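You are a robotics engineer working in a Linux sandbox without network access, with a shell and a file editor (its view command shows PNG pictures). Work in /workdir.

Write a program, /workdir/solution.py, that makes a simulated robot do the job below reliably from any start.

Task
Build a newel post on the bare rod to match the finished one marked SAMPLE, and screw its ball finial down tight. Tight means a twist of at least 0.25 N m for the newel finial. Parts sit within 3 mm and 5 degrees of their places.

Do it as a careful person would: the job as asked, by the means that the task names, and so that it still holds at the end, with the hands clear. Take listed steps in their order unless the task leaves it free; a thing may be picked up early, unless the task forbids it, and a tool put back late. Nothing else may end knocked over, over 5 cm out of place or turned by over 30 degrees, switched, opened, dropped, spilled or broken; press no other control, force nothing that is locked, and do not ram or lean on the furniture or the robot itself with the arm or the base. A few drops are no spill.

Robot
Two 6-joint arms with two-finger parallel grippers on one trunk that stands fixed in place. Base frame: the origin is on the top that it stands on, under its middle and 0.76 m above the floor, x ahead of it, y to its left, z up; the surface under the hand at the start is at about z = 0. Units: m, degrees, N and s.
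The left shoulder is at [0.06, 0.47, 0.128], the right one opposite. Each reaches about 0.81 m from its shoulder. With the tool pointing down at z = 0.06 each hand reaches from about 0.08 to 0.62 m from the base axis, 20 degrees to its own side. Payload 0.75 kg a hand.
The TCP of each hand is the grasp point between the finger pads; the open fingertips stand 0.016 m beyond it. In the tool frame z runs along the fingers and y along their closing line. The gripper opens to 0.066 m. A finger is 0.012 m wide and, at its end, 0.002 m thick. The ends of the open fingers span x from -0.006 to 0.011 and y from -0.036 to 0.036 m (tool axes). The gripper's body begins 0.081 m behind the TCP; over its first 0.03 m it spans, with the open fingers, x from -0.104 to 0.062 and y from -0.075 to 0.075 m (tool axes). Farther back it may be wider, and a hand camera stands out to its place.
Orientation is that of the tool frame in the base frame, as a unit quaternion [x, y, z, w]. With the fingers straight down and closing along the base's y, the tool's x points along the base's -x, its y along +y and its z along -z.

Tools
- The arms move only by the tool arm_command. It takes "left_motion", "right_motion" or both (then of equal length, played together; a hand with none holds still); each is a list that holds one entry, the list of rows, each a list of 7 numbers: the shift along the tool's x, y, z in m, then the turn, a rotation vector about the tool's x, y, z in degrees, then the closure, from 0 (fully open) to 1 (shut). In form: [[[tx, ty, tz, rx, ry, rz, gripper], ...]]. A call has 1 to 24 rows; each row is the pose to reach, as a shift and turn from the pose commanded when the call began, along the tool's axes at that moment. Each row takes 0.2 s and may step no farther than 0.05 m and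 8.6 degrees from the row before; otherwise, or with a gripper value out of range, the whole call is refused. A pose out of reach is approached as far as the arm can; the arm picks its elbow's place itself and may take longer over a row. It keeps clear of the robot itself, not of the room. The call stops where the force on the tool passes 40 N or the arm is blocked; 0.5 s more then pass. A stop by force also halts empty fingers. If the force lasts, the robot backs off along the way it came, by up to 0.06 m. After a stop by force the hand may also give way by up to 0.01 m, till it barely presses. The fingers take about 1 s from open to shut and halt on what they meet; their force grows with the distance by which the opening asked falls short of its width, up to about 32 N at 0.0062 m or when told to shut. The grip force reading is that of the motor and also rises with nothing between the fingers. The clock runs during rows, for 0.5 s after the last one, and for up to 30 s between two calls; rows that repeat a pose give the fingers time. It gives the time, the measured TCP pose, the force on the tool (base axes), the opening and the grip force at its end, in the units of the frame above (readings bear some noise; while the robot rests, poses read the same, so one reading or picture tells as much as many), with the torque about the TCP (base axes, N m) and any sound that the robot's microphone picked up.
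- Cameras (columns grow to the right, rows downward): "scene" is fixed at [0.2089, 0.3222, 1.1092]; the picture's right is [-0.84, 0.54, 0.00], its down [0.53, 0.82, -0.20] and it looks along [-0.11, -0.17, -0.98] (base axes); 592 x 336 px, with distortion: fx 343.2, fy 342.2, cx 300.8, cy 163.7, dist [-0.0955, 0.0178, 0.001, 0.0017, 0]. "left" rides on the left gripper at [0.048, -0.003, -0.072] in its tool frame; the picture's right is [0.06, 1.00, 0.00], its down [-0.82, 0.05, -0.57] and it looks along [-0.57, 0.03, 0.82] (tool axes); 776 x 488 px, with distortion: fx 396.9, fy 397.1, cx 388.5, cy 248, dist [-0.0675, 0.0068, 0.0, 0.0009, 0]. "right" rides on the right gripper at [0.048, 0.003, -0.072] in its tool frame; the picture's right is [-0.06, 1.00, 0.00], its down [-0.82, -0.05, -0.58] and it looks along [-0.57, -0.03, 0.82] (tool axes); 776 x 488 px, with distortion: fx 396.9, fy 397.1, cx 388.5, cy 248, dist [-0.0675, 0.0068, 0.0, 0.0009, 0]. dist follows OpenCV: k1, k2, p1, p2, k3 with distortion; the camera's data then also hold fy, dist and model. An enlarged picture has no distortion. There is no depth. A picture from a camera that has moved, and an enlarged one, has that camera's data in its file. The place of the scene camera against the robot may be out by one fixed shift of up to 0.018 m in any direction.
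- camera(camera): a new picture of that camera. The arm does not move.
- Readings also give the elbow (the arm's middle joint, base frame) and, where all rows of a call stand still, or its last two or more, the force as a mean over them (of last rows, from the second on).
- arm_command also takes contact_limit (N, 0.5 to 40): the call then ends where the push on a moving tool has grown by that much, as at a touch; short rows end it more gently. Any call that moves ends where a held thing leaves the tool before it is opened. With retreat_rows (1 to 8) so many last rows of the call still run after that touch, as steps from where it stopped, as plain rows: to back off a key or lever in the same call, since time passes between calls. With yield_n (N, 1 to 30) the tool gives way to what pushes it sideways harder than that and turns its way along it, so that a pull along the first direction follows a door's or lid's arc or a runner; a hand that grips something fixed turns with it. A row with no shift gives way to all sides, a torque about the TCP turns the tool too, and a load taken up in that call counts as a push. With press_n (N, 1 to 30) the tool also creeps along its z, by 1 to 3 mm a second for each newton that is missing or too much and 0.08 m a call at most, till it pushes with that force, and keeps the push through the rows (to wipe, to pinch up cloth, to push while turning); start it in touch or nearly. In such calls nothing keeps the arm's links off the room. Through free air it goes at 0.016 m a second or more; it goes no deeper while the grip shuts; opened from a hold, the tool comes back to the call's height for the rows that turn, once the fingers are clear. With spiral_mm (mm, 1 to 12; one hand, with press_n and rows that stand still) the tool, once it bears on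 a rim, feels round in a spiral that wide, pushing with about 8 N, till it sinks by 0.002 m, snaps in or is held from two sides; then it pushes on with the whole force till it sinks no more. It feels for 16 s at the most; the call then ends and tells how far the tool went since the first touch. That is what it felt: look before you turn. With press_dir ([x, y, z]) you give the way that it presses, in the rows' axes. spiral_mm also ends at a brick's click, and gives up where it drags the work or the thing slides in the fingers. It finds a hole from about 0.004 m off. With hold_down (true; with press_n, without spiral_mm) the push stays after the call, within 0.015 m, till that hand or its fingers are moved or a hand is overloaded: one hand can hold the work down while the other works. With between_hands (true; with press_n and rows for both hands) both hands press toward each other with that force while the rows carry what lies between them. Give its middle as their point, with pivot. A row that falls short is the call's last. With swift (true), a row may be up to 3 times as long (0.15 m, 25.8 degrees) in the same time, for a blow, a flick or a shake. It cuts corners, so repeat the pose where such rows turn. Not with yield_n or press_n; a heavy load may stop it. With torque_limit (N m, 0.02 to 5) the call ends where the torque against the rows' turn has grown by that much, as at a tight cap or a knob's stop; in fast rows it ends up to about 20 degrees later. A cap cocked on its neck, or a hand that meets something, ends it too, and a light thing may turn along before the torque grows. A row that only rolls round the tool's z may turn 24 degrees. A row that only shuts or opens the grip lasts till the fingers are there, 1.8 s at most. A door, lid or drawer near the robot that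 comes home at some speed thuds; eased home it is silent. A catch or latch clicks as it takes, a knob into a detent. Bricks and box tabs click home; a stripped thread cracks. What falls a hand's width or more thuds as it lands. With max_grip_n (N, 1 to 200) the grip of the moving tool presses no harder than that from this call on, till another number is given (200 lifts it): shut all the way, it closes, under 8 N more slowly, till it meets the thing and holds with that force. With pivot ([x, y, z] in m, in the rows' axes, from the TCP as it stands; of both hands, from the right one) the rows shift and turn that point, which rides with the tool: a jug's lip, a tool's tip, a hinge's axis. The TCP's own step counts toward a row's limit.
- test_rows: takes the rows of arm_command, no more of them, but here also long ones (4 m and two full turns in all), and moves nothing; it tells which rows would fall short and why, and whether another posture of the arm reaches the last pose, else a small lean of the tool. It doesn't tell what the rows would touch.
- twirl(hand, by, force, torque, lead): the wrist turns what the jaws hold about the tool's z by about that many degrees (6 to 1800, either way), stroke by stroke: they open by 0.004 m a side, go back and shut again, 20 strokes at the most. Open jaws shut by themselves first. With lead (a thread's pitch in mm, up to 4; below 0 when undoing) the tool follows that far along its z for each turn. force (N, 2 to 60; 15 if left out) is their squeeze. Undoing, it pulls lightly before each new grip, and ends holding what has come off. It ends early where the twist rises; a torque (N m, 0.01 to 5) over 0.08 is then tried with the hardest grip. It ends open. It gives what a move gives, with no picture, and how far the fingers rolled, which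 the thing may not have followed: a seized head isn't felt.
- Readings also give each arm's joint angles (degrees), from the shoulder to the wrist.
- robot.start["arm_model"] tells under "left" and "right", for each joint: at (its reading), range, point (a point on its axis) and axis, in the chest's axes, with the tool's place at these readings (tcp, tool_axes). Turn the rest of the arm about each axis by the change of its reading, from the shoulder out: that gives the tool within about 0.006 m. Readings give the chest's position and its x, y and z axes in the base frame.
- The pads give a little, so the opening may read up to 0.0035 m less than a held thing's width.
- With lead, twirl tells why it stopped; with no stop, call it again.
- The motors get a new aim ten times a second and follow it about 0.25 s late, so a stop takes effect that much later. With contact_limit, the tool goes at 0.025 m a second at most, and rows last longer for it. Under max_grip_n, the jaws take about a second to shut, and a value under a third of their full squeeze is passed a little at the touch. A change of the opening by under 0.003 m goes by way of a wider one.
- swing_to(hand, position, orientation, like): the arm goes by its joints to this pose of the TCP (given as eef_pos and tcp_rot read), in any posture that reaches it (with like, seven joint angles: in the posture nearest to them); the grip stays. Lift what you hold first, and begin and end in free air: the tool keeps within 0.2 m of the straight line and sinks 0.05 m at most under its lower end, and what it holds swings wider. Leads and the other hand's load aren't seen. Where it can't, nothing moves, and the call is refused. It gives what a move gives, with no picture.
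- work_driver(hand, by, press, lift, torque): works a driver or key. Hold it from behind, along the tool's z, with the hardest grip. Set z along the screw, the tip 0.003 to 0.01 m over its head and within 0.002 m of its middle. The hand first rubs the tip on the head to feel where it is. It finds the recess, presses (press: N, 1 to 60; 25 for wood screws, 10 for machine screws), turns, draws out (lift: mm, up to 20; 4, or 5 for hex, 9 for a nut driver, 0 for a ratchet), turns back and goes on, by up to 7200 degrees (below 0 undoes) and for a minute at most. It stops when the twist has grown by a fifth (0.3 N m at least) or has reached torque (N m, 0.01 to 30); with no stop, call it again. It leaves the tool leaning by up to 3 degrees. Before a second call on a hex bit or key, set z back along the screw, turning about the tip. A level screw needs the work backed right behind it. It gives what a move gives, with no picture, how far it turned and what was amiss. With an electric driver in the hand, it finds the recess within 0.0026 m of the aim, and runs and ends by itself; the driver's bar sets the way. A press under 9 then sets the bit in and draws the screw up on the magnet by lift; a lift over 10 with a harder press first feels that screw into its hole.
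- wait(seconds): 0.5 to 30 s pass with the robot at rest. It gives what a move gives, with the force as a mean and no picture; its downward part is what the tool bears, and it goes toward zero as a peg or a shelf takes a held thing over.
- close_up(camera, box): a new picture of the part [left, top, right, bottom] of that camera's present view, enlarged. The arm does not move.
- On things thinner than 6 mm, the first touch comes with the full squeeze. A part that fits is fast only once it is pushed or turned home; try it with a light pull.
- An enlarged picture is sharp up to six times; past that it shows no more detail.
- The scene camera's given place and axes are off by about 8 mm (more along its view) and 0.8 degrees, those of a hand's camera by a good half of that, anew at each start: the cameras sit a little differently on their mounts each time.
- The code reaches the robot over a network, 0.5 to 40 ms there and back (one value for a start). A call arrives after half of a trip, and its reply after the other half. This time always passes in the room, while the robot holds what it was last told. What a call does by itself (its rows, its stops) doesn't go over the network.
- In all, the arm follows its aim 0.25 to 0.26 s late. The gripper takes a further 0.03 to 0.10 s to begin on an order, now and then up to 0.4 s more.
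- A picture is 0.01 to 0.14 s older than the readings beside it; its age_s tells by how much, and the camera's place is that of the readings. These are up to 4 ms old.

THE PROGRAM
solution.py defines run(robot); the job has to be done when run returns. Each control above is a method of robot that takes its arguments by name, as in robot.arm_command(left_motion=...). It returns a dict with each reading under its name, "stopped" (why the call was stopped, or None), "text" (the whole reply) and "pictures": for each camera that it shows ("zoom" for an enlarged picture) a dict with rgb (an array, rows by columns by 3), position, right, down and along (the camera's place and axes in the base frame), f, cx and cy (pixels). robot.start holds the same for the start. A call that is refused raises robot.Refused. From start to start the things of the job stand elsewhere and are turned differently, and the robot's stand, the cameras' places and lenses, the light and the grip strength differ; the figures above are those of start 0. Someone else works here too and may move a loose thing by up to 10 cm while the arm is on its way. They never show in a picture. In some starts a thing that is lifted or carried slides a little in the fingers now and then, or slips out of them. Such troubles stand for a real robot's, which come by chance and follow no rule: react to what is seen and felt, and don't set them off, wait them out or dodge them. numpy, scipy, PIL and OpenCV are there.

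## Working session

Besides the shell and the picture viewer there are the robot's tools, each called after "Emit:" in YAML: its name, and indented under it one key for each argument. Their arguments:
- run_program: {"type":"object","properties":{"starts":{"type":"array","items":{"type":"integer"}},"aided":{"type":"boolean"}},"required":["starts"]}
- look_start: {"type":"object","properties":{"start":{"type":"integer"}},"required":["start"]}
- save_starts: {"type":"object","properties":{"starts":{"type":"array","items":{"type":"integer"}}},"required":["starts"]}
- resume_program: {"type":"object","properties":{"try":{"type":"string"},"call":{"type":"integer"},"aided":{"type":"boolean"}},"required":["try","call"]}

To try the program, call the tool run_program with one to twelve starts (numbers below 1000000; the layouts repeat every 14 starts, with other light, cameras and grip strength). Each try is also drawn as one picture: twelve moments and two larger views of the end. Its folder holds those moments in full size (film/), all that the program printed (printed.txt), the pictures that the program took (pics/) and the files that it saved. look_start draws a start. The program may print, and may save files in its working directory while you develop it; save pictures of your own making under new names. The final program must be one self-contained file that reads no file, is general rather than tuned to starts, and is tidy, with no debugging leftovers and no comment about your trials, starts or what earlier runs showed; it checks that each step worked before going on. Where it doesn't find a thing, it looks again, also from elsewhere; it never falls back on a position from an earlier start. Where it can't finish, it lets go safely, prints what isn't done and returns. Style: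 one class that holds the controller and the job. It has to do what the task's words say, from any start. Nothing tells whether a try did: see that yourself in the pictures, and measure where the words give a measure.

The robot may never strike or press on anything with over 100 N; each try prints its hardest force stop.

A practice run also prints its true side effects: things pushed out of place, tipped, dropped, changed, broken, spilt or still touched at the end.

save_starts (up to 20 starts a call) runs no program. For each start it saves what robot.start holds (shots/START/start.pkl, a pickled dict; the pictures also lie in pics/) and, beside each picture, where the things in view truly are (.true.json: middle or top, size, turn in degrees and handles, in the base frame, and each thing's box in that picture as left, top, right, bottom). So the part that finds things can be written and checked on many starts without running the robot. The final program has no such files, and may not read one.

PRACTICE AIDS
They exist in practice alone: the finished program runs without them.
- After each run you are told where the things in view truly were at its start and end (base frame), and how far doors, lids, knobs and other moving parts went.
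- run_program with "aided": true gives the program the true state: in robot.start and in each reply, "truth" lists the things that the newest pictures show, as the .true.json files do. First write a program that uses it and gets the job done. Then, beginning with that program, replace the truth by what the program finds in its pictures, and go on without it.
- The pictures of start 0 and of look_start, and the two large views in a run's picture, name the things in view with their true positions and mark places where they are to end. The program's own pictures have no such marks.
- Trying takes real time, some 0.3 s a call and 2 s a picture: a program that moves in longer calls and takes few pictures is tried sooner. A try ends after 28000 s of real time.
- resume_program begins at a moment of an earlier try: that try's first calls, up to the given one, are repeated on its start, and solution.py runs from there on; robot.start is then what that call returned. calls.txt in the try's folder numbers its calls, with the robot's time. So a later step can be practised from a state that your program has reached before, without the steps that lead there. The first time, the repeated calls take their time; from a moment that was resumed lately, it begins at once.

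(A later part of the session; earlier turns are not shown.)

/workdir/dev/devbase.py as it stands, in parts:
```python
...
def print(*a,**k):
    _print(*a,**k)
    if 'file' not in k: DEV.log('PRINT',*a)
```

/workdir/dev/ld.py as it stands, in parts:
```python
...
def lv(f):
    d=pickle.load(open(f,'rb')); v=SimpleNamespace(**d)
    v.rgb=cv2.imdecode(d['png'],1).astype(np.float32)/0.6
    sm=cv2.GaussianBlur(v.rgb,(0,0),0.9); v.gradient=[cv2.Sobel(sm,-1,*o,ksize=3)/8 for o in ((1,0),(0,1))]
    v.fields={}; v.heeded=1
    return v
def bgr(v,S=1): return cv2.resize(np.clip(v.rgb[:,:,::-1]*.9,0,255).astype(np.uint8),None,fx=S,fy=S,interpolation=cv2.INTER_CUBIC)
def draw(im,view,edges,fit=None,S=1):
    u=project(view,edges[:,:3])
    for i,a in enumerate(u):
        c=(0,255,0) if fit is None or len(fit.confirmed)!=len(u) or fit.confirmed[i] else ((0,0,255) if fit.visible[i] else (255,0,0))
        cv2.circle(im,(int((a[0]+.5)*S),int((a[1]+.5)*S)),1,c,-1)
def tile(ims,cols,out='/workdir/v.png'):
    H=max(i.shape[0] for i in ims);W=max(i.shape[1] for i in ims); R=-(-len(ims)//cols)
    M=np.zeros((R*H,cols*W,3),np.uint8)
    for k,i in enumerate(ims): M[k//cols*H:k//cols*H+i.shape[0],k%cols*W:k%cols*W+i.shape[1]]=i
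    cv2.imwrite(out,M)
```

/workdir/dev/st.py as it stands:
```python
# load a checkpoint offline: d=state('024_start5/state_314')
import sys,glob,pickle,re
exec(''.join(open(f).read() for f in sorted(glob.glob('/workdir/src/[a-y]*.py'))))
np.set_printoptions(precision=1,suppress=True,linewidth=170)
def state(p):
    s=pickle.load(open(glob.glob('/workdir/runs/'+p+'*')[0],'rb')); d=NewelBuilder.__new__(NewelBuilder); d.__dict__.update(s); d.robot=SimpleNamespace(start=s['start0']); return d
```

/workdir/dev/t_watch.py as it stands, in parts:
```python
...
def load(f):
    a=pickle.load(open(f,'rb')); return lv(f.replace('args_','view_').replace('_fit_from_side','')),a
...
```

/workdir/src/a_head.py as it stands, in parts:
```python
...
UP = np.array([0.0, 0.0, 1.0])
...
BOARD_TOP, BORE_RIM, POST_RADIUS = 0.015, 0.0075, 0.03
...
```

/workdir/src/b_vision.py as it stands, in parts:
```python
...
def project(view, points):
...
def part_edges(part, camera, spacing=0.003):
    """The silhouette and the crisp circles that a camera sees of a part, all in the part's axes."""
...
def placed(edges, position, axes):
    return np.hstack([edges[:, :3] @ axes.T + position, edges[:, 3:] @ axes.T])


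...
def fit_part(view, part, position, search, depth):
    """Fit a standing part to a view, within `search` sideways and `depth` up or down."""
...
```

```bash
cd /workdir && cat dev/e13.py dev/devbase.py dev/dry.py mk.sh dev/sm.sh; ls; ls runs 2>/dev/null | tail -30
```

```text
def run(robot):
    d=Dev(robot)
    try: d.run()
    except Exception as e: print('CRASH',repr(e)); d.log(traceback.format_exc())
    d.checkpoint('end'); d.show(*PARTS,'foot plate'); print('real %.0f'%(time.time()-d.t0))

import pickle, time, inspect, traceback, os
np.set_printoptions(precision=1,suppress=True,linewidth=200)
def who(): return '>'.join(f.function for f in inspect.stack(0)[::-1] if f.function in STEPS)
STEPS=('find_posts calibrate read_sample survey watch_post sight_tip pick bring_over_rod thread lower sweep regrip run_down wring reach_ball free_hand is_fitted height_on_rod watch_held pivot_held travel settle rise set_jaws tighten centre_on_ball stroke park').split()
class Dev(NewelBuilder):
    def __init__(s,robot,state=None):
        global DEV; DEV=s; s.n=0; s.jf=open('joints.log','w'); s.lf=open('dev.log','w'); s.tr={}; s.t0=time.time()
        if state is None: super().__init__(robot)
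        else:
            s.__dict__.update(state); s.robot=robot; robot.start={**robot.start,'pictures':s.start0['pictures'],'arm_model':s.start0['arm_model']}
            for a in s.arms: a.backdrop=getattr(a,'backdrop',None)
        s.upd(robot.start)
    def checkpoint(s,tag):
        d={k:v for k,v in vars(s).items() if k not in ('jf','lf','robot','t0','last')}; d['start0']=getattr(s,'start0',s.robot.start)
        d['readings']={k:v for k,v in s.readings.items() if k!='pictures'}
        pickle.dump(d,open('state_%03d_%s.pkl'%(s.n,tag.replace(' ','_')),'wb'))
    def upd(s,r):
        for t in r.get('truth') or []:
            if t['name'].startswith('newel'):
                n=t['name'][6:]; old=s.tr.get(n); s.tr[n]=t
                if old and (np.linalg.norm(np.subtract(old['centre'],t['centre']))>.0025 or abs(old['tilt']-t['tilt'])>2) and not any(a.held and a.held.name==n for a in s.arms): s.log('MOVED',n,old['centre'],'->',t['centre'],'tilt',t['tilt'],'yaw',t['yaw'])
    def log(s,*a): print(s.n,*a,file=s.lf,flush=True)
    def call(s,control,**k):
        try: r=super().call(control,**k)
        finally: s.n+=1
        s.upd(r); s.last=r
        if 'left_eef_pos' in r and control not in ('camera','close_up'):
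            h=k.get('hand') or ('right' if 'right_motion' in k else 'left')
            a=s.arms[h=='right']; p,R=s.pose(a)
            extra=[l for l in r['text'].split('\n') if not l.startswith(('t:','left_','right_','chest','left joints','right joints'))]
            s.log(who(),h[0],'t',r['t'],'p',p*1000,'az %.0f lean %.1f'%tool_angles(R),'F',r[h+'_contact_force'],'Mz',r[h+'_moment'][2],'w %.1f'%(1000*r[h+'_gripper_width']),r[h+'_finger_force'],{x:y for x,y in k.items() if x not in ('left_motion','right_motion','position','orientation','like','hand')} or '',' | '.join(extra))
        return r
    def send(s,arm,poses,**o):
        q0=s.joints(arm); r=super().send(arm,poses,**o); c=inverse_kinematics(arm,*arm.command)
        if c is not None: print(s.n,arm.hand[0],s.readings['t'],int(bool(r)),len(poses),*np.round(np.r_[q0,c,s.joints(arm)],3),file=s.jf,flush=True)
        return r
    def calibrated(s,arm,picture):
        v=super().calibrated(arm,picture); d={k:x for k,x in vars(v).items() if k not in ('gradient','rgb','fields')}
        d['png']=cv2.imencode('.png',np.clip(v.rgb*0.6,0,255).astype(np.uint8))[1]; d['truth']=dict(s.tr); d['stack']=list(s.stack); d['hand']=arm.hand; d['tool']=s.pose(arm)
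        s.vn='%03d_%s'%(s.n,who().replace('>','-')); pickle.dump(d,open('view_%s.pkl'%s.vn,'wb')); return v
    def show(s,*names):
        s.call('camera',camera='scene')
        s.log('TRUTH',*[(n,s.tr[n]['centre'],s.tr[n]['tilt'],s.tr[n]['yaw']) for n in names if n in s.tr])
    def watch_held(s,arm,*a,**k):
        t0=arm.post.tip.copy(); f0,a0=s.held_pose(arm); r=super().watch_held(arm,*a,**k); f,A=s.held_pose(arm); n=arm.held.name
        tr=''
        if n in s.tr and 'foot plate' in s.tr: tr=(np.r_[s.tr[n]['centre'][:2],s.tr[n]['foot_top_z'][0]]-np.r_[s.tr['foot plate']['centre'][:2],ROD_TOP])*1000,s.tr[n]['tilt']
        s.log('WATCH',r,'corr',(f-f0)*1000,'tip',(arm.post.tip-t0)*1000,to_rotvec(A@a0.T),'foot-tip',(f-arm.post.tip)*1000,'tilt %.1f'%np.degrees(np.arccos(A[2,2])),'true',tr); return r
    def put_on(s,name):
        s.checkpoint(name); s.log('=====',name,'real %.0f'%(time.time()-s.t0)); super().put_on(name)
    def tighten(s,f):
        s.checkpoint('tighten'); s.log('===== tighten real %.0f'%(time.time()-s.t0)); return super().tighten(f)
    def plan_strokes(s,f):
        p=super().plan_strokes(f); s.log('STROKES',p.arm.hand,p.lean,p.first,p.last,p.way_in); return p
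    def see_ball(s,arm,search):
        super().see_ball(arm,search); s.log('BALL',s.loose[FINIAL]*1000,[(s.tr[n]['yaw'],s.tr[n]['foot_top_z'][0]) for n in (FINIAL,'foot plate')])
    def twist(s,p):
        t=super().twist(p); s.log('TWIST %.2f'%t); return t
    def height_on_rod(s,w,name):
        h=super().height_on_rod(w,name); s.log('HEIGHT',name,h and round(h*1000,1)); return h
    def calibrate_joints(s,*a):
        r=super().calibrate_joints(*a); s.log('CAL',r,[(arm.offsets,arm.mount_twist,arm.mount*1000) for arm in s.arms],s.rod*1000); return r
    def plan_grip(s,arm,name,az,f):
        t=super().plan_grip(arm,name,az,f); s.log('PLAN',name,'rod az %.0f'%az,'grip %.0f %.0f'%tool_angles(t),'room %.1f'%(1000*s.room(arm,s.grip_pose(name,s.loose[name],t),s.opening_for(name),name))); return t
    def survey(s,name):
        r=super().survey(name); s.log('LOOSE',{n:(np.round(p*1000).astype(int).tolist(),int(1000*np.linalg.norm(p[:2]-s.tr[n]['centre'][:2])) if n in s.tr else '') for n,p in s.loose.items()}); return r

def traced(name,fmt):
    f=globals()[name]
    def g(*a):
        r=f(*a); DEV.log(name,fmt(r,a))
        pickle.dump([x for x in a[1:]],open('args_%s_%s.pkl'%(DEV.vn,name),'wb'))
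        return r
    globals()[name]=g
traced('fit_standing',lambda f,a:'%s %.2f col %.1f'%(f.position*1000,f.support,colour_match(a[0],a[1],f.position)))
if 0: traced('fit_part',lambda f,a:'%s %.2f col %.1f'%(f.position*1000,f.support,colour_match(a[0],a[1],f.position)))
traced('fit_post',lambda f,a:'%s tip %s yaw %.1f %.2f rod %.2f plate %.2f'%(f.position*1000,f.tip*1000,bearing(f.axes[:,0]),f.support,f.rod_support,f.plate_support))
traced('fit_crown',lambda f,a:'%s %.2f'%((f.position-a[2])*1000,f.support))
traced('fit_tip',lambda f,a:'%s %.2f'%((f.position-a[1])*1000,f.support))
traced('fit_from_side',lambda f,a:'%s %s %.2f col %.1f'%((f.position-a[2])*1000,to_rotvec(f.axes@a[3].T),f.support,colour_match(a[0],a[1],f.position)))
traced('fit_sample',lambda f,a:'%s %.2f'%(f[0]==list(PARTS) or f[0],f[1]))
traced('find_plates',lambda r,a:[(f.position*1000,round(f.support,2)) for f in r])
traced('find_label',lambda r,a:r)
_print=print
def print(*a,**k):
    _print(*a,**k)
    if 'file' not in k: DEV.log('PRINT',*a)
# kinematic dry run with a perfect robot and perfect eyes: shows dead ends of the planning
exec(open('/workdir/dev/st.py').read())
from multiprocessing import Pool
import collections,traceback,io
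class Dry(NewelBuilder):
    def joints(s,arm): return arm.q
    def reading(s,arm,name): return np.array(arm.held.width if arm.held else (1-arm.closure)*FULL_OPENING)
    def follow(s,arm,path,free=True,**o):
        for p in path:
            q=inverse_kinematics(arm,*p)
            if q is None: raise RuntimeError('cannot reach %s in %s'%(np.round(p[0],3),where()))
            if np.abs(q-arm.q).max()>60: s.notes.append('JUMP %s'%where())
            arm.q=q
            body=np.vstack([HAND_BODY,finger_points(.05)])@p[1].T+p[0]
            g=min(gap_to_posts(body,ROBOT_POSTS),gap_to_posts(link_points(arm,q),ROBOT_POSTS[:3])-LINK_RADIUS)
            if g<0.002: s.notes.append('MAST %s'%where())
        if arm.held: s.last_seen[arm.held.name]=path[-1][0]
        return 'torque_limit' in o
    def set_jaws(s,arm,opening,force=200):
        arm.closure=float(np.clip(1-opening/FULL_OPENING,0,1)); return 2*PARTS[s.now].radius-.001
    def look(s,arm): return SimpleNamespace(box=None)
    def look_closely(s,arm,box): return s.look(arm)
    def box_around(s,*a): return None
    def look_over(s,spot,twist): return s.look_down(s.nearest_arm(spot),spot*[1,1,0],.38,40,twist)
    def check_loose(s,v): pass
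    def sight_post(s,arm,view,proof):
        arm.post=SimpleNamespace(position=s.rod.copy(),tip=s.rod+ROD_TOP*UP,axes=np.eye(3)); return True
    def watch_tip(s,*a): pass
    def watch_held(s,*a,**k): return True
    def see_ball(s,*a): pass
    def height_on_rod(s,w,name): return .009 if name==FINIAL and not s.wrung else 0
    def twist(s,p): s.tw+=.06; s.wrung=True; return s.tw
    def run_down(s,plan,gap,force):
        for z in (0,.009):
            s.loose[FINIAL]=s.loose[FINIAL]-z*UP; s.regrip(plan,plan.first,8); s.sweep(plan,plan.last,24,.002); s.set_jaws(plan.arm,.06)
def where(): return '>'.join(f.name for f in traceback.extract_stack() if f.name in vars(NewelBuilder) and f.name not in('follow','move','put_on','take_to_rod'))
find_parts=lambda *a:{}
mask_post=lambda *a:None
fit_standing=fit_part=lambda v,p,g,*a:SimpleNamespace(position=g,support=1)
colour_match=lambda *a:1
def dry(rod,k=0,start=9,loose=None):
    d=state('027_start%d/state_*foot_cover'%start); d.__class__=Dry; d.notes=[]; d.tw=0; d.wrung=False
    names=list(PARTS); d.stack=names[:k]; d.loose={n:np.r_[d.tr[n]['centre'][:2],BOARD_TOP] for n in names[k:]}; d.loose.update(loose or {}); d.last_seen=dict(d.loose); d.rod=np.array(rod)
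    for a in d.arms:
        a.offsets=np.zeros(6); a.q=inverse_kinematics(a,np.array([.36,a.shoulder[1],.36]),leaning_tool(180,0)); a.held=None
    out=io.StringIO()
    with contextlib.redirect_stdout(out):
        try:
            for n in names[k:-1]: d.now=n; d.put_on(n); d.stack.append(n)
            d.now=FINIAL; d.fit_finial()
            for a in d.arms: d.park(a)
        except RuntimeError as e: print('GIVE UP',e)
    return list(collections.Counter(out.getvalue().splitlines()+d.notes).items())
def one(p): return p,dry([*p,0])
if __name__=='__main__':
    G=[(x,y) for x in (.085,.11,.15,.2,.24) for y in (-.125,-.09,-.05,-.01,.015) if np.hypot(x-.145,y+.025)<.12]
    with Pool(2) as P:
        for p,r in P.imap(one,G): print(p,r,flush=True)
#!/bin/bash
cd /workdir
if [ -n "$1" ]; then cat src/[a-y]*.py dev/devbase.py $1 > solution.py; else cat src/*.py > solution.py; fi
python3 -m py_compile solution.py
#!/bin/bash
# sm.sh RUNPREFIX: one-screen summary of each run
for d in /workdir/runs/$1*; do echo "## $(basename $d) $(tail -1 $d/calls.txt)"; grep -E "^[0-9]+ (=====|PRINT|PLAN|STROKES|MOVED|HEIGHT|CAL False)" $d/dev.log | grep -v -E "${X:-xxxx}" | sed 's/ (the readings are.*//; s/ real [0-9]*//' | cut -c1-${W:-130} | awk '/=====/{printf "\n"} {printf "%s; ",$0} END{print ""}'; grep TWIST $d/dev.log | tail -8 | awk '{printf "%s ",$3} END{print ""}'; done
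__pycache__
dev
m_scene.png
mk.sh
pics
runs
shots
solution.py
src
start0
v.png
v1.png
027_start2
027_start20
027_start4
027_start7
027_start8
027_start9
028_start11
028_start12
028_start14
028_start15
028_start18
028_start19
028_start2
028_start21
028_start25
028_start26
028_start7
028_start8
029_start101
029_start102
029_start103
029_start104
029_start105
029_start106
029_start107
029_start108
029_start109
029_start110
029_start111
029_start112
```

```bash
cd /workdir && ls runs/029_start101 runs/029_start101/film | head -40; for d in runs/029*; do echo "## $d"; cat $d/printed.txt; done; cat dev/st.py dev/ld.py dev/fin.py
```

```text
runs/029_start101:
calls.txt
film
film.png
pics
printed.txt
solution.py

runs/029_start101/film:
00_0s.png
01_27s.png
02_66s.png
03_98s.png
04_125s.png
05_156s.png
06_216s.png
07_274s.png
08_345s.png
09_429s.png
10_592s.png
11_675s.png
## runs/029_start101
Setback: the top of the post isn't where it was.
The post is built, and its finial is screwed down with 0.53 N m.
## runs/029_start102
The post is built, and its finial is screwed down with 0.39 N m.
## runs/029_start103
Setback: the tube slipped out of the fingers.
Setback: the right arm was stopped: stopped in row 15 (right hand): the held thing left the tool; the commanded pose is now the measured one.
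The post is built, and its finial is screwed down with 0.45 N m.
## runs/029_start104
The post is built, and its finial is screwed down with 0.46 N m.
## runs/029_start105
Setback: the urn stuck on the rod.
Setback: the finial slipped out of the fingers.
The post is built, and its finial is screwed down with 0.42 N m.
## runs/029_start106
Setback: the foot cover stands too close to something for this grip.
The post is built, and its finial is screwed down with 0.49 N m.
## runs/029_start107
The post is built, and its finial is screwed down with 0.49 N m.
## runs/029_start108
The post is built, and its finial is screwed down with 0.49 N m.
## runs/029_start109
Setback: the rod's tip isn't to be seen from above.
Setback: the rod's tip isn't to be seen from above.
Setback: the rod's tip isn't to be seen from above.
Setback: the rod's tip isn't to be seen from above.
The post is built, and its finial is screwed down with 0.42 N m.
## runs/029_start110
Setback: the foot cover stands too close to something for this grip.
Setback: there is no room to take hold of the foot cover.
Setback: there is no room to take hold of the foot cover.
Setback: there is no room to take hold of the foot cover.
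Setback: there is no room to take hold of the foot cover.
Setback: there is no room to take hold of the foot cover.
Giving up: the foot cover couldn't be put on the rod. Not done: foot cover, tube, collar, urn, bead, neck ring, finial.
## runs/029_start111
Setback: the urn slipped out of the fingers.
The post is built, and its finial is screwed down with 0.46 N m.
## runs/029_start112
Setback: the collar isn't where it was.
The post is built, and its finial is screwed down with 0.54 N m.
# load a checkpoint offline: d=state('024_start5/state_314')
import sys,glob,pickle,re
exec(''.join(open(f).read() for f in sorted(glob.glob('/workdir/src/[a-y]*.py'))))
np.set_printoptions(precision=1,suppress=True,linewidth=170)
def state(p):
    s=pickle.load(open(glob.glob('/workdir/runs/'+p+'*')[0],'rb')); d=NewelBuilder.__new__(NewelBuilder); d.__dict__.update(s); d.robot=SimpleNamespace(start=s['start0']); return d
import sys,glob,pickle
exec(open('/workdir/src/a_head.py').read()+open('/workdir/src/b_vision.py').read())
np.set_printoptions(precision=1,suppress=True,linewidth=170)
def lv(f):
    d=pickle.load(open(f,'rb')); v=SimpleNamespace(**d)
    v.rgb=cv2.imdecode(d['png'],1).astype(np.float32)/0.6
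    sm=cv2.GaussianBlur(v.rgb,(0,0),0.9); v.gradient=[cv2.Sobel(sm,-1,*o,ksize=3)/8 for o in ((1,0),(0,1))]
    v.fields={}; v.heeded=1
    return v
def bgr(v,S=1): return cv2.resize(np.clip(v.rgb[:,:,::-1]*.9,0,255).astype(np.uint8),None,fx=S,fy=S,interpolation=cv2.INTER_CUBIC)
def draw(im,view,edges,fit=None,S=1):
    u=project(view,edges[:,:3])
    for i,a in enumerate(u):
        c=(0,255,0) if fit is None or len(fit.confirmed)!=len(u) or fit.confirmed[i] else ((0,0,255) if fit.visible[i] else (255,0,0))
        cv2.circle(im,(int((a[0]+.5)*S),int((a[1]+.5)*S)),1,c,-1)
def tile(ims,cols,out='/workdir/v.png'):
    H=max(i.shape[0] for i in ims);W=max(i.shape[1] for i in ims); R=-(-len(ims)//cols)
    M=np.zeros((R*H,cols*W,3),np.uint8)
    for k,i in enumerate(ims): M[k//cols*H:k//cols*H+i.shape[0],k%cols*W:k%cols*W+i.shape[1]]=i
    cv2.imwrite(out,M)
import sys,glob,re,numpy as np
Z=dict(zip(['foot cover','tube','collar','urn','bead','neck ring','finial'],[.021,.0595,.095,.133,.186,.217,.2546]))
for d in sorted(glob.glob('/workdir/runs/'+sys.argv[1]+'*')):
    L=[l for l in open(d+'/dev.log') if ' TRUTH ' in l][-1]
    T={t[0]:t for t in eval('['+L.split('TRUTH ')[1].replace(') (','),(')+']')}
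    p=np.array(T['foot plate'][1])
    e=[(np.hypot(*(np.array(T[n][1])-p)[:2])*1000,abs(T[n][1][2]-z)*1000,T[n][2]) for n,z in Z.items()]
    print(d[14:],'max off %.1f mm, dz %.1f mm, tilt %d'%tuple(np.max(e,0)),'plate',p[:2],T['foot plate'][3])
```

```bash
cd /workdir && python3 - <<'E'
import cv2,glob,numpy as np
f=sorted(glob.glob('runs/029_start101/film/*'))[-1]; print(cv2.imread(f).shape, cv2.imread('runs/029_start101/film.png').shape)
E
cat dev/mont.py | head -30
```

```text
(400, 640, 3) (1000, 1280, 3)
import sys,cv2,numpy as np
# usage: mont.py out cols scale files...
out,cols,sc=sys.argv[1],int(sys.argv[2]),float(sys.argv[3]); fs=sys.argv[4:]
ims=[cv2.imread(f) for f in fs]; H=max(i.shape[0] for i in ims);W=max(i.shape[1] for i in ims)
o=[]
for f,i in zip(fs,ims):
    b=np.zeros((H,W,3),np.uint8); b[:i.shape[0],:i.shape[1]]=i
    b=cv2.resize(b,None,fx=sc,fy=sc,interpolation=cv2.INTER_AREA if sc<1 else cv2.INTER_CUBIC)
    cv2.putText(b,f.split('/')[-1][:-4],(3,14),0,0.5,(0,255,255),1); o.append(b)
while len(o)%cols: o.append(o[0]*0)
cv2.imwrite(out,np.vstack([np.hstack(o[i:i+cols]) for i in range(0,len(o),cols)]))
```

View /workdir/runs/029_start103/film.png

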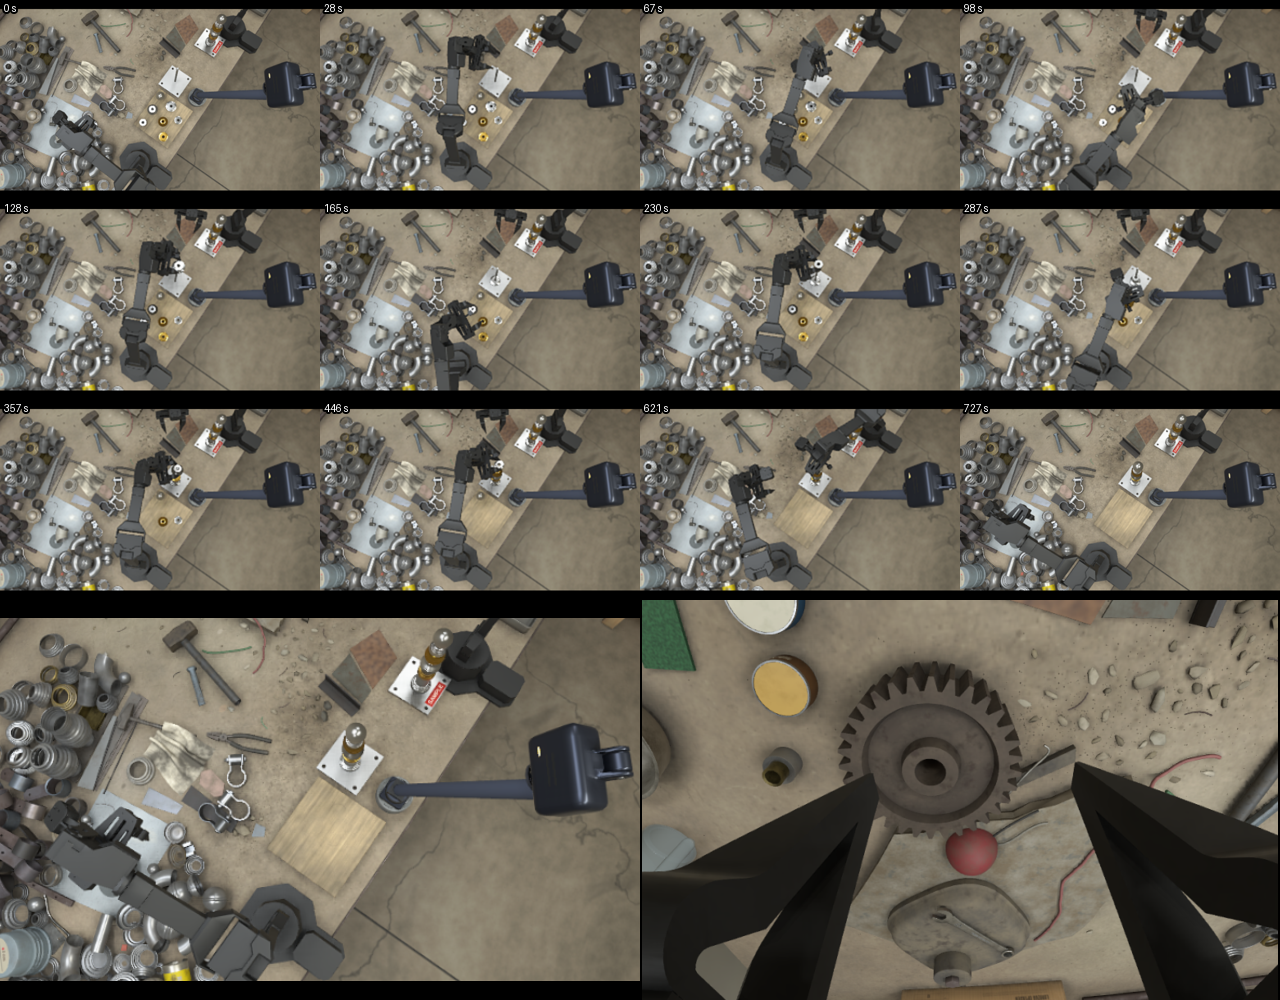

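```bash
cd /workdir && cat > dev/ends.py <<'E'
# ends.py RUNPREFIX: last zoom picture and last film frame of each run
import sys,glob,cv2,numpy as np
ims=[]
for d in sorted(glob.glob('/workdir/runs/'+sys.argv[1]+'*')):
    z=sorted(glob.glob(d+'/pics/*zoom*.png'),key=lambda f:int(f.split('/')[-1].split('_')[0]))
    a=cv2.resize(cv2.imread(z[-1]),(200,200)) if z else np.zeros((200,200,3),np.uint8)
    f=cv2.imread(sorted(glob.glob(d+'/film/*'))[-1])
    b=cv2.resize(f[20:320,240:540],(200,200),interpolation=cv2.INTER_AREA)
    im=np.hstack([a,b]); cv2.putText(im,d.split('start')[-1],(3,16),0,.6,(0,255,255),2); ims.append(im)
while len(ims)%3: ims.append(ims[0]*0)
cv2.imwrite('/workdir/v.png',np.vstack([np.hstack(ims[i:i+3]) for i in range(0,len(ims),3)]))
E
ls runs/029_start101/pics | tail -8; python3 dev/ends.py 029
```

```text
469_right.json
469_right.png
479_right.json
479_right.png
486_right.json
486_right.png
497_zoom.json
497_zoom.png
```

View /workdir/v.png

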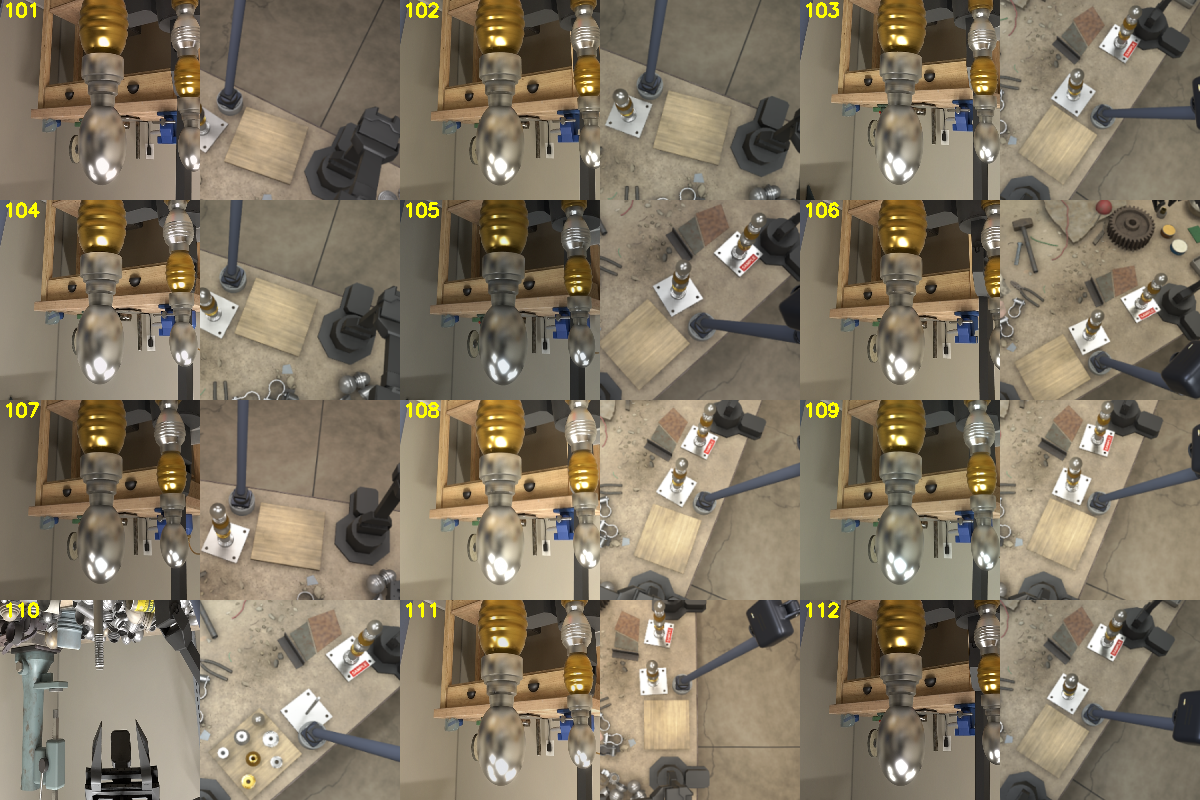

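```bash
cd /workdir && ./mk.sh dev/e13.py
```

```text
(no output)
```

Emit:
run_program:
  starts: [110,109,103,105,101]
  aided: true

```text
start 110: the program ran to its end; ended at 169 s after 71 calls; force stops 0; side effects: none; picture: runs/030_start110/film.png
truly, at the start (base frame, m): newel foot plate middle [0.136, -0.019, 0.118], turned -93.0 degrees; newel foot cover middle [0.087, 0.124, 0.026], turned -88.0 degrees; newel tube middle [0.152, 0.286, 0.043], turned -88.0 degrees; newel collar middle [0.022, 0.282, 0.023], turned -88.0 degrees; newel urn middle [0.155, 0.201, 0.045], turned -88.0 degrees; newel bead middle [0.072, 0.219, 0.038], turned -88.0 degrees; newel neck ring middle [0.011, 0.162, 0.023], turned -88.0 degrees; newel finial middle [0.167, 0.116, 0.045], turned -88.0 degrees; gear wheel middle [0.512, -0.521, 0.04], turned -90.0 degrees; clamp nut middle [0.34, 0.317, 0.03], turned -6.0 degrees; cement flake middle [0.394, -0.38, 0.002], turned 29.0 degrees; gate clamp middle [0.374, 0.335, 0.026], turned -6.0 degrees; cement flake middle [0.458, -0.39, 0.002], turned 71.0 degrees; cement flake middle [0.448, -0.354, 0.002], turned 48.0 degrees; clamp nut middle [0.383, 0.306, 0.016], turned 176.0 degrees; stone chip middle [0.304, 0.342, 0.004], turned -27.0 degrees
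truly, at the end (base frame, m): 
Setback: the foot cover stands too close to something for this grip.
Setback: there is no room to take hold of the foot cover.
Setback: there is no room to take hold of the foot cover.
Setback: there is no room to take hold of the foot cover.
Setback: there is no room to take hold of the foot cover.
Setback: there is no room to take hold of the foot cover.
Giving up: the foot cover couldn't be put on the rod. Not done: foot cover, tube, collar, urn, bead, neck ring, finial.
real 162

start 109: the program ran to its end; ended at 668 s after 453 calls; force stops 0; side effects: none; picture: runs/030_start109/film.png
truly, at the start (base frame, m): newel foot plate middle [0.143, -0.031, 0.118], turned -89.0 degrees; newel foot cover middle [0.094, 0.112, 0.026], turned -90.0 degrees; newel tube middle [0.165, 0.271, 0.043], turned -90.0 degrees; newel collar middle [0.035, 0.272, 0.023], turned -90.0 degrees; newel urn middle [0.165, 0.186, 0.045], turned -90.0 degrees; newel bead middle [0.083, 0.207, 0.038], turned -90.0 degrees; newel neck ring middle [0.019, 0.152, 0.023], turned -90.0 degrees; newel finial middle [0.174, 0.101, 0.045], turned -90.0 degrees; gear wheel middle [0.512, -0.521, 0.04], turned -90.0 degrees; cement flake middle [0.394, -0.38, 0.002], turned 29.0 degrees; cement flake middle [0.458, -0.39, 0.002], turned 71.0 degrees; clamp nut middle [0.34, 0.317, 0.03], turned -6.0 degrees; cement flake middle [0.448, -0.354, 0.002], turned 48.0 degrees; gate clamp middle [0.374, 0.335, 0.026], turned -6.0 degrees; stone chip middle [0.304, 0.342, 0.004], turned -27.0 degrees; stone chip middle [0.291, 0.323, 0.006], turned -1.0 degrees
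truly, at the end (base frame, m): 
Setback: the rod's tip isn't to be seen from above.
The post is built, and its finial is screwed down with 0.48 N m.
real 934

start 103: the program ran to its end; ended at 709 s after 483 calls; force stops 0; side effects: none; picture: runs/030_start103/film.png
truly, at the start (base frame, m): 
truly, at the end (base frame, m): 
Setback: the collar isn't where it was.
The post is built, and its finial is screwed down with 0.40 N m.
real 994

start 105: the program ran to its end; ended at 677 s after 454 calls; force stops 0; side effects: none; picture: runs/030_start105/film.png
truly, at the start (base frame, m): newel foot plate middle [0.156, -0.025, 0.118], turned -99.0 degrees; newel foot cover middle [0.098, 0.123, 0.026], turned -89.0 degrees; newel tube middle [0.164, 0.285, 0.043], turned -89.0 degrees; newel collar middle [0.034, 0.282, 0.023], turned -89.0 degrees; newel urn middle [0.166, 0.2, 0.045], turned -89.0 degrees; newel bead middle [0.084, 0.218, 0.038], turned -89.0 degrees; newel neck ring middle [0.022, 0.161, 0.023], turned -89.0 degrees; newel finial middle [0.179, 0.115, 0.045], turned -89.0 degrees; gear wheel middle [0.512, -0.521, 0.04], turned -90.0 degrees; cement flake middle [0.394, -0.38, 0.002], turned 29.0 degrees; cement flake middle [0.458, -0.39, 0.002], turned 71.0 degrees; cement flake middle [0.448, -0.354, 0.002], turned 48.0 degrees; cement flake middle [0.482, -0.376, 0.002], turned -57.0 degrees; cement flake middle [0.487, -0.335, 0.002], turned 35.0 degrees; wire end middle [0.461, -0.314, 0.001], turned -47.0 degrees; cement flake middle [0.426, -0.3, 0.002], turned 13.0 degrees
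truly, at the end (base frame, m): 
truly, parts that move: pliers handle turns from 0 (shut) to 32 (open) degrees: 0 at the start, 0 to 0 on the way, 0 at the end
Setback: the finial slipped out of the fingers.
The post is built, and its finial is screwed down with 0.44 N m.
real 938

start 101: the program ran to its end; ended at 751 s after 493 calls; force stops 0; side effects: none; picture: runs/030_start101/film.png
truly, at the start (base frame, m): newel foot plate middle [0.139, -0.037, 0.118], turned -95.0 degrees; newel foot cover middle [0.09, 0.13, 0.026], turned -81.0 degrees; newel tube middle [0.133, 0.299, 0.043], turned -81.0 degrees; newel collar middle [0.005, 0.279, 0.023], turned -81.0 degrees; newel urn middle [0.147, 0.216, 0.045], turned -81.0 degrees; newel bead middle [0.063, 0.222, 0.038], turned -81.0 degrees; newel neck ring middle [0.01, 0.158, 0.023], turned -81.0 degrees; newel finial middle [0.171, 0.133, 0.045], turned -81.0 degrees; gear wheel middle [0.512, -0.521, 0.04], turned -90.0 degrees; cement flake middle [0.394, -0.38, 0.002], turned 29.0 degrees; cement flake middle [0.458, -0.39, 0.002], turned 71.0 degrees; cement flake middle [0.448, -0.354, 0.002], turned 48.0 degrees; cement flake middle [0.482, -0.376, 0.002], turned -57.0 degrees; cement flake middle [0.487, -0.335, 0.002], turned 35.0 degrees; wire end middle [0.461, -0.314, 0.001], turned -47.0 degrees; cement flake middle [0.426, -0.3, 0.002], turned 13.0 degrees
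truly, at the end (base frame, m): newel foot plate middle [0.139, -0.038, 0.118], turned -95.0 degrees; newel foot cover middle [0.139, -0.038, 0.021], turned 56.0 degrees; newel tube middle [0.139, -0.038, 0.059], turned -80.0 degrees; newel collar middle [0.139, -0.037, 0.095], turned 122.0 degrees; newel urn middle [0.138, -0.038, 0.133], turned -101.0 degrees; newel bead middle [0.139, -0.038, 0.186], turned -78.0 degrees; newel neck ring middle [0.138, -0.038, 0.217], turned -82.0 degrees; newel finial middle [0.139, -0.038, 0.255], turned -152.0 degrees; ball finial middle [0.317, 0.55, 0.034], turned 151.0 degrees; ball finial middle [0.229, 0.521, 0.031], turned 37.0 degrees; gate clamp middle [0.374, 0.335, 0.026], turned -6.0 degrees; gear wheel middle [0.512, -0.521, 0.04], turned -90.0 degrees; clamp nut middle [0.34, 0.317, 0.03], turned -6.0 degrees; cement flake middle [0.394, -0.38, 0.002], turned 29.0 degrees; cement flake middle [0.458, -0.39, 0.002], turned 71.0 degrees; finished sample post middle [0.124, -0.318, 0.143], turned -75.0 degrees
Setback: the foot cover slipped out of the fingers.
Setback: the top of the post isn't where it was.
Setback: the top of the post isn't where it was.
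Setback: the foot cover slipped out of the fingers.
The post is built, and its finial is screwed down with 0.40 N m.
real 1057
```

```bash
cd /workdir; W=140 X="HEIGHT" dev/sm.sh 030_start110; grep -E "LOOSE|fit_standing|CAL|TRUTH" runs/030_start110/dev.log | cut -c1-330 | head -20; ls runs/030_start110 | grep state
```

```text
## 030_start110 71 169.3 s camera
10 MOVED foot plate [0.136, -0.019, 0.118] -> [0.062, -0.028, 0.118] tilt 0 yaw -92.0; 21 CAL False [(array([0., 0., 0., 0., 0., 0.]), array([0., 0., 0.]), array([ 44.1,  -3.7, -73.1])), (array([0., 0., 0., 0., 0., 0.]), array(; 
40 ===== foot cover; 44 PLAN foot cover rod az -174 grip -5 44 room 12.1; 54 PRINT Setback: the foot cover stands too close to something for this grip.; 59 PRINT Setback: there is no room to take hold of the foot cover.; 61 PRINT Setback: there is no room to take hold of the foot cover.; 63 PRINT Setback: there is no room to take hold of the foot cover.; 65 PRINT Setback: there is no room to take hold of the foot cover.; 67 PRINT Setback: there is no room to take hold of the foot cover.; 67 PRINT Giving up: the foot cover couldn't be put on the rod. Not done: foot cover, tube, collar, urn, bead, neck ring, finial.; 71 PRINT; 

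21 CAL False [(array([0., 0., 0., 0., 0., 0.]), array([0., 0., 0.]), array([ 44.1,  -3.7, -73.1])), (array([0., 0., 0., 0., 0., 0.]), array([0., 0., 0.]), array([ 50.9,   5.9, -82.5]))] [ 51.9 -29.9   0. ]
35 CAL True [(array([ 0.3,  0.1, -0.3, -1.4, -0.6, -0.4]), array([-0. , -0.1,  0. ]), array([ 44.1,  -3.8, -72.9])), (array([ 0.3,  0.1, -0.3, -0. , -1.1, -0.7]), array([ 0.1, -0.3, -0. ]), array([ 50.5,   6. , -82.8]))] [ 65.6 -28.    0. ]
44 LOOSE {'foot cover': ([89, 122, 15], 2), 'tube': ([155, 287, 15], 2), 'collar': ([26, 282, 15], 4), 'urn': ([158, 202, 15], 2), 'bead': ([75, 219, 15], 3), 'neck ring': ([15, 162, 15], 3), 'finial': ([172, 116, 15], 4)}
54 fit_standing [ 90.2 124.3  -0.3] 0.78 col 1.0
59 LOOSE {'foot cover': ([90, 124, 0], 3), 'tube': ([155, 287, 15], 2), 'collar': ([26, 282, 15], 4), 'urn': ([158, 202, 15], 2), 'bead': ([75, 219, 15], 3), 'neck ring': ([15, 162, 15], 3), 'finial': ([172, 116, 15], 4)}
61 LOOSE {'foot cover': ([90, 124, 0], 3), 'tube': ([155, 287, 15], 2), 'collar': ([26, 282, 15], 4), 'urn': ([158, 202, 15], 2), 'bead': ([75, 219, 15], 3), 'neck ring': ([15, 162, 15], 3), 'finial': ([172, 116, 15], 4)}
63 LOOSE {'foot cover': ([90, 124, 0], 3), 'tube': ([155, 287, 15], 2), 'collar': ([26, 282, 15], 4), 'urn': ([158, 202, 15], 2), 'bead': ([75, 219, 15], 3), 'neck ring': ([15, 162, 15], 3), 'finial': ([172, 116, 15], 4)}
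65 LOOSE {'foot cover': ([90, 124, 0], 3), 'tube': ([155, 287, 15], 2), 'collar': ([26, 282, 15], 4), 'urn': ([158, 202, 15], 2), 'bead': ([75, 219, 15], 3), 'neck ring': ([15, 162, 15], 3), 'finial': ([172, 116, 15], 4)}
67 LOOSE {'foot cover': ([90, 124, 0], 3), 'tube': ([155, 287, 15], 2), 'collar': ([26, 282, 15], 4), 'urn': ([158, 202, 15], 2), 'bead': ([75, 219, 15], 3), 'neck ring': ([15, 162, 15], 3), 'finial': ([172, 116, 15], 4)}
71 TRUTH ('foot cover', [0.087, 0.124, 0.026], 0, -88.0) ('tube', [0.152, 0.286, 0.043], 0, -88.0) ('collar', [0.022, 0.282, 0.023], 0, -88.0) ('urn', [0.155, 0.201, 0.045], 0, -88.0) ('bead', [0.072, 0.219, 0.038], 0, -88.0) ('neck ring', [0.011, 0.162, 0.023], 0, -88.0) ('finial', [0.167, 0.116, 0.045], 0, -88.0) ('foot plate'
state_040_foot_cover.pkl
state_070_end.pkl
```

```bash
cd /workdir && ls runs/030_start110 | grep -E "pick|fit_stand"; cat > /tmp/a.py <<'E'
exec(open('/workdir/dev/ld.py').read())
f=glob.glob('/workdir/runs/030_start110/view_054*')[0]; v=lv(f)
part,guess,search=pickle.load(open(glob.glob('/workdir/runs/030_start110/args_054*')[0],'rb'))
sight = guess + part.grip * UP - v.position
ims=[]
for floor in (BOARD_TOP,0):
    fit=fit_part(v,part,guess+(floor-guess[2])*sight/sight[2],search,.003); print(floor,fit.position*1000,fit.support,v.position*1000)
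    im=bgr(v,3); draw(im,v,placed(part_edges(part,(v.position-fit.position)@fit.axes),fit.position,fit.axes),fit,3)
    c=(project(v,fit.position)*3).astype(int); ims.append(im[max(c[1]-300,0):c[1]+300,c[0]-300:c[0]+300])
tile(ims,2)
E
python3 /tmp/a.py
```

```text
args_054_pick_fit_standing.pkl
view_054_pick.pkl
0.015 [ 85.6 122.4  18.5] 0.5775401069518716 [ 64.4 127.8 214.7]
0 [ 90.2 124.3  -0.3] 0.783068783068783 [ 64.4 127.8 214.7]
```

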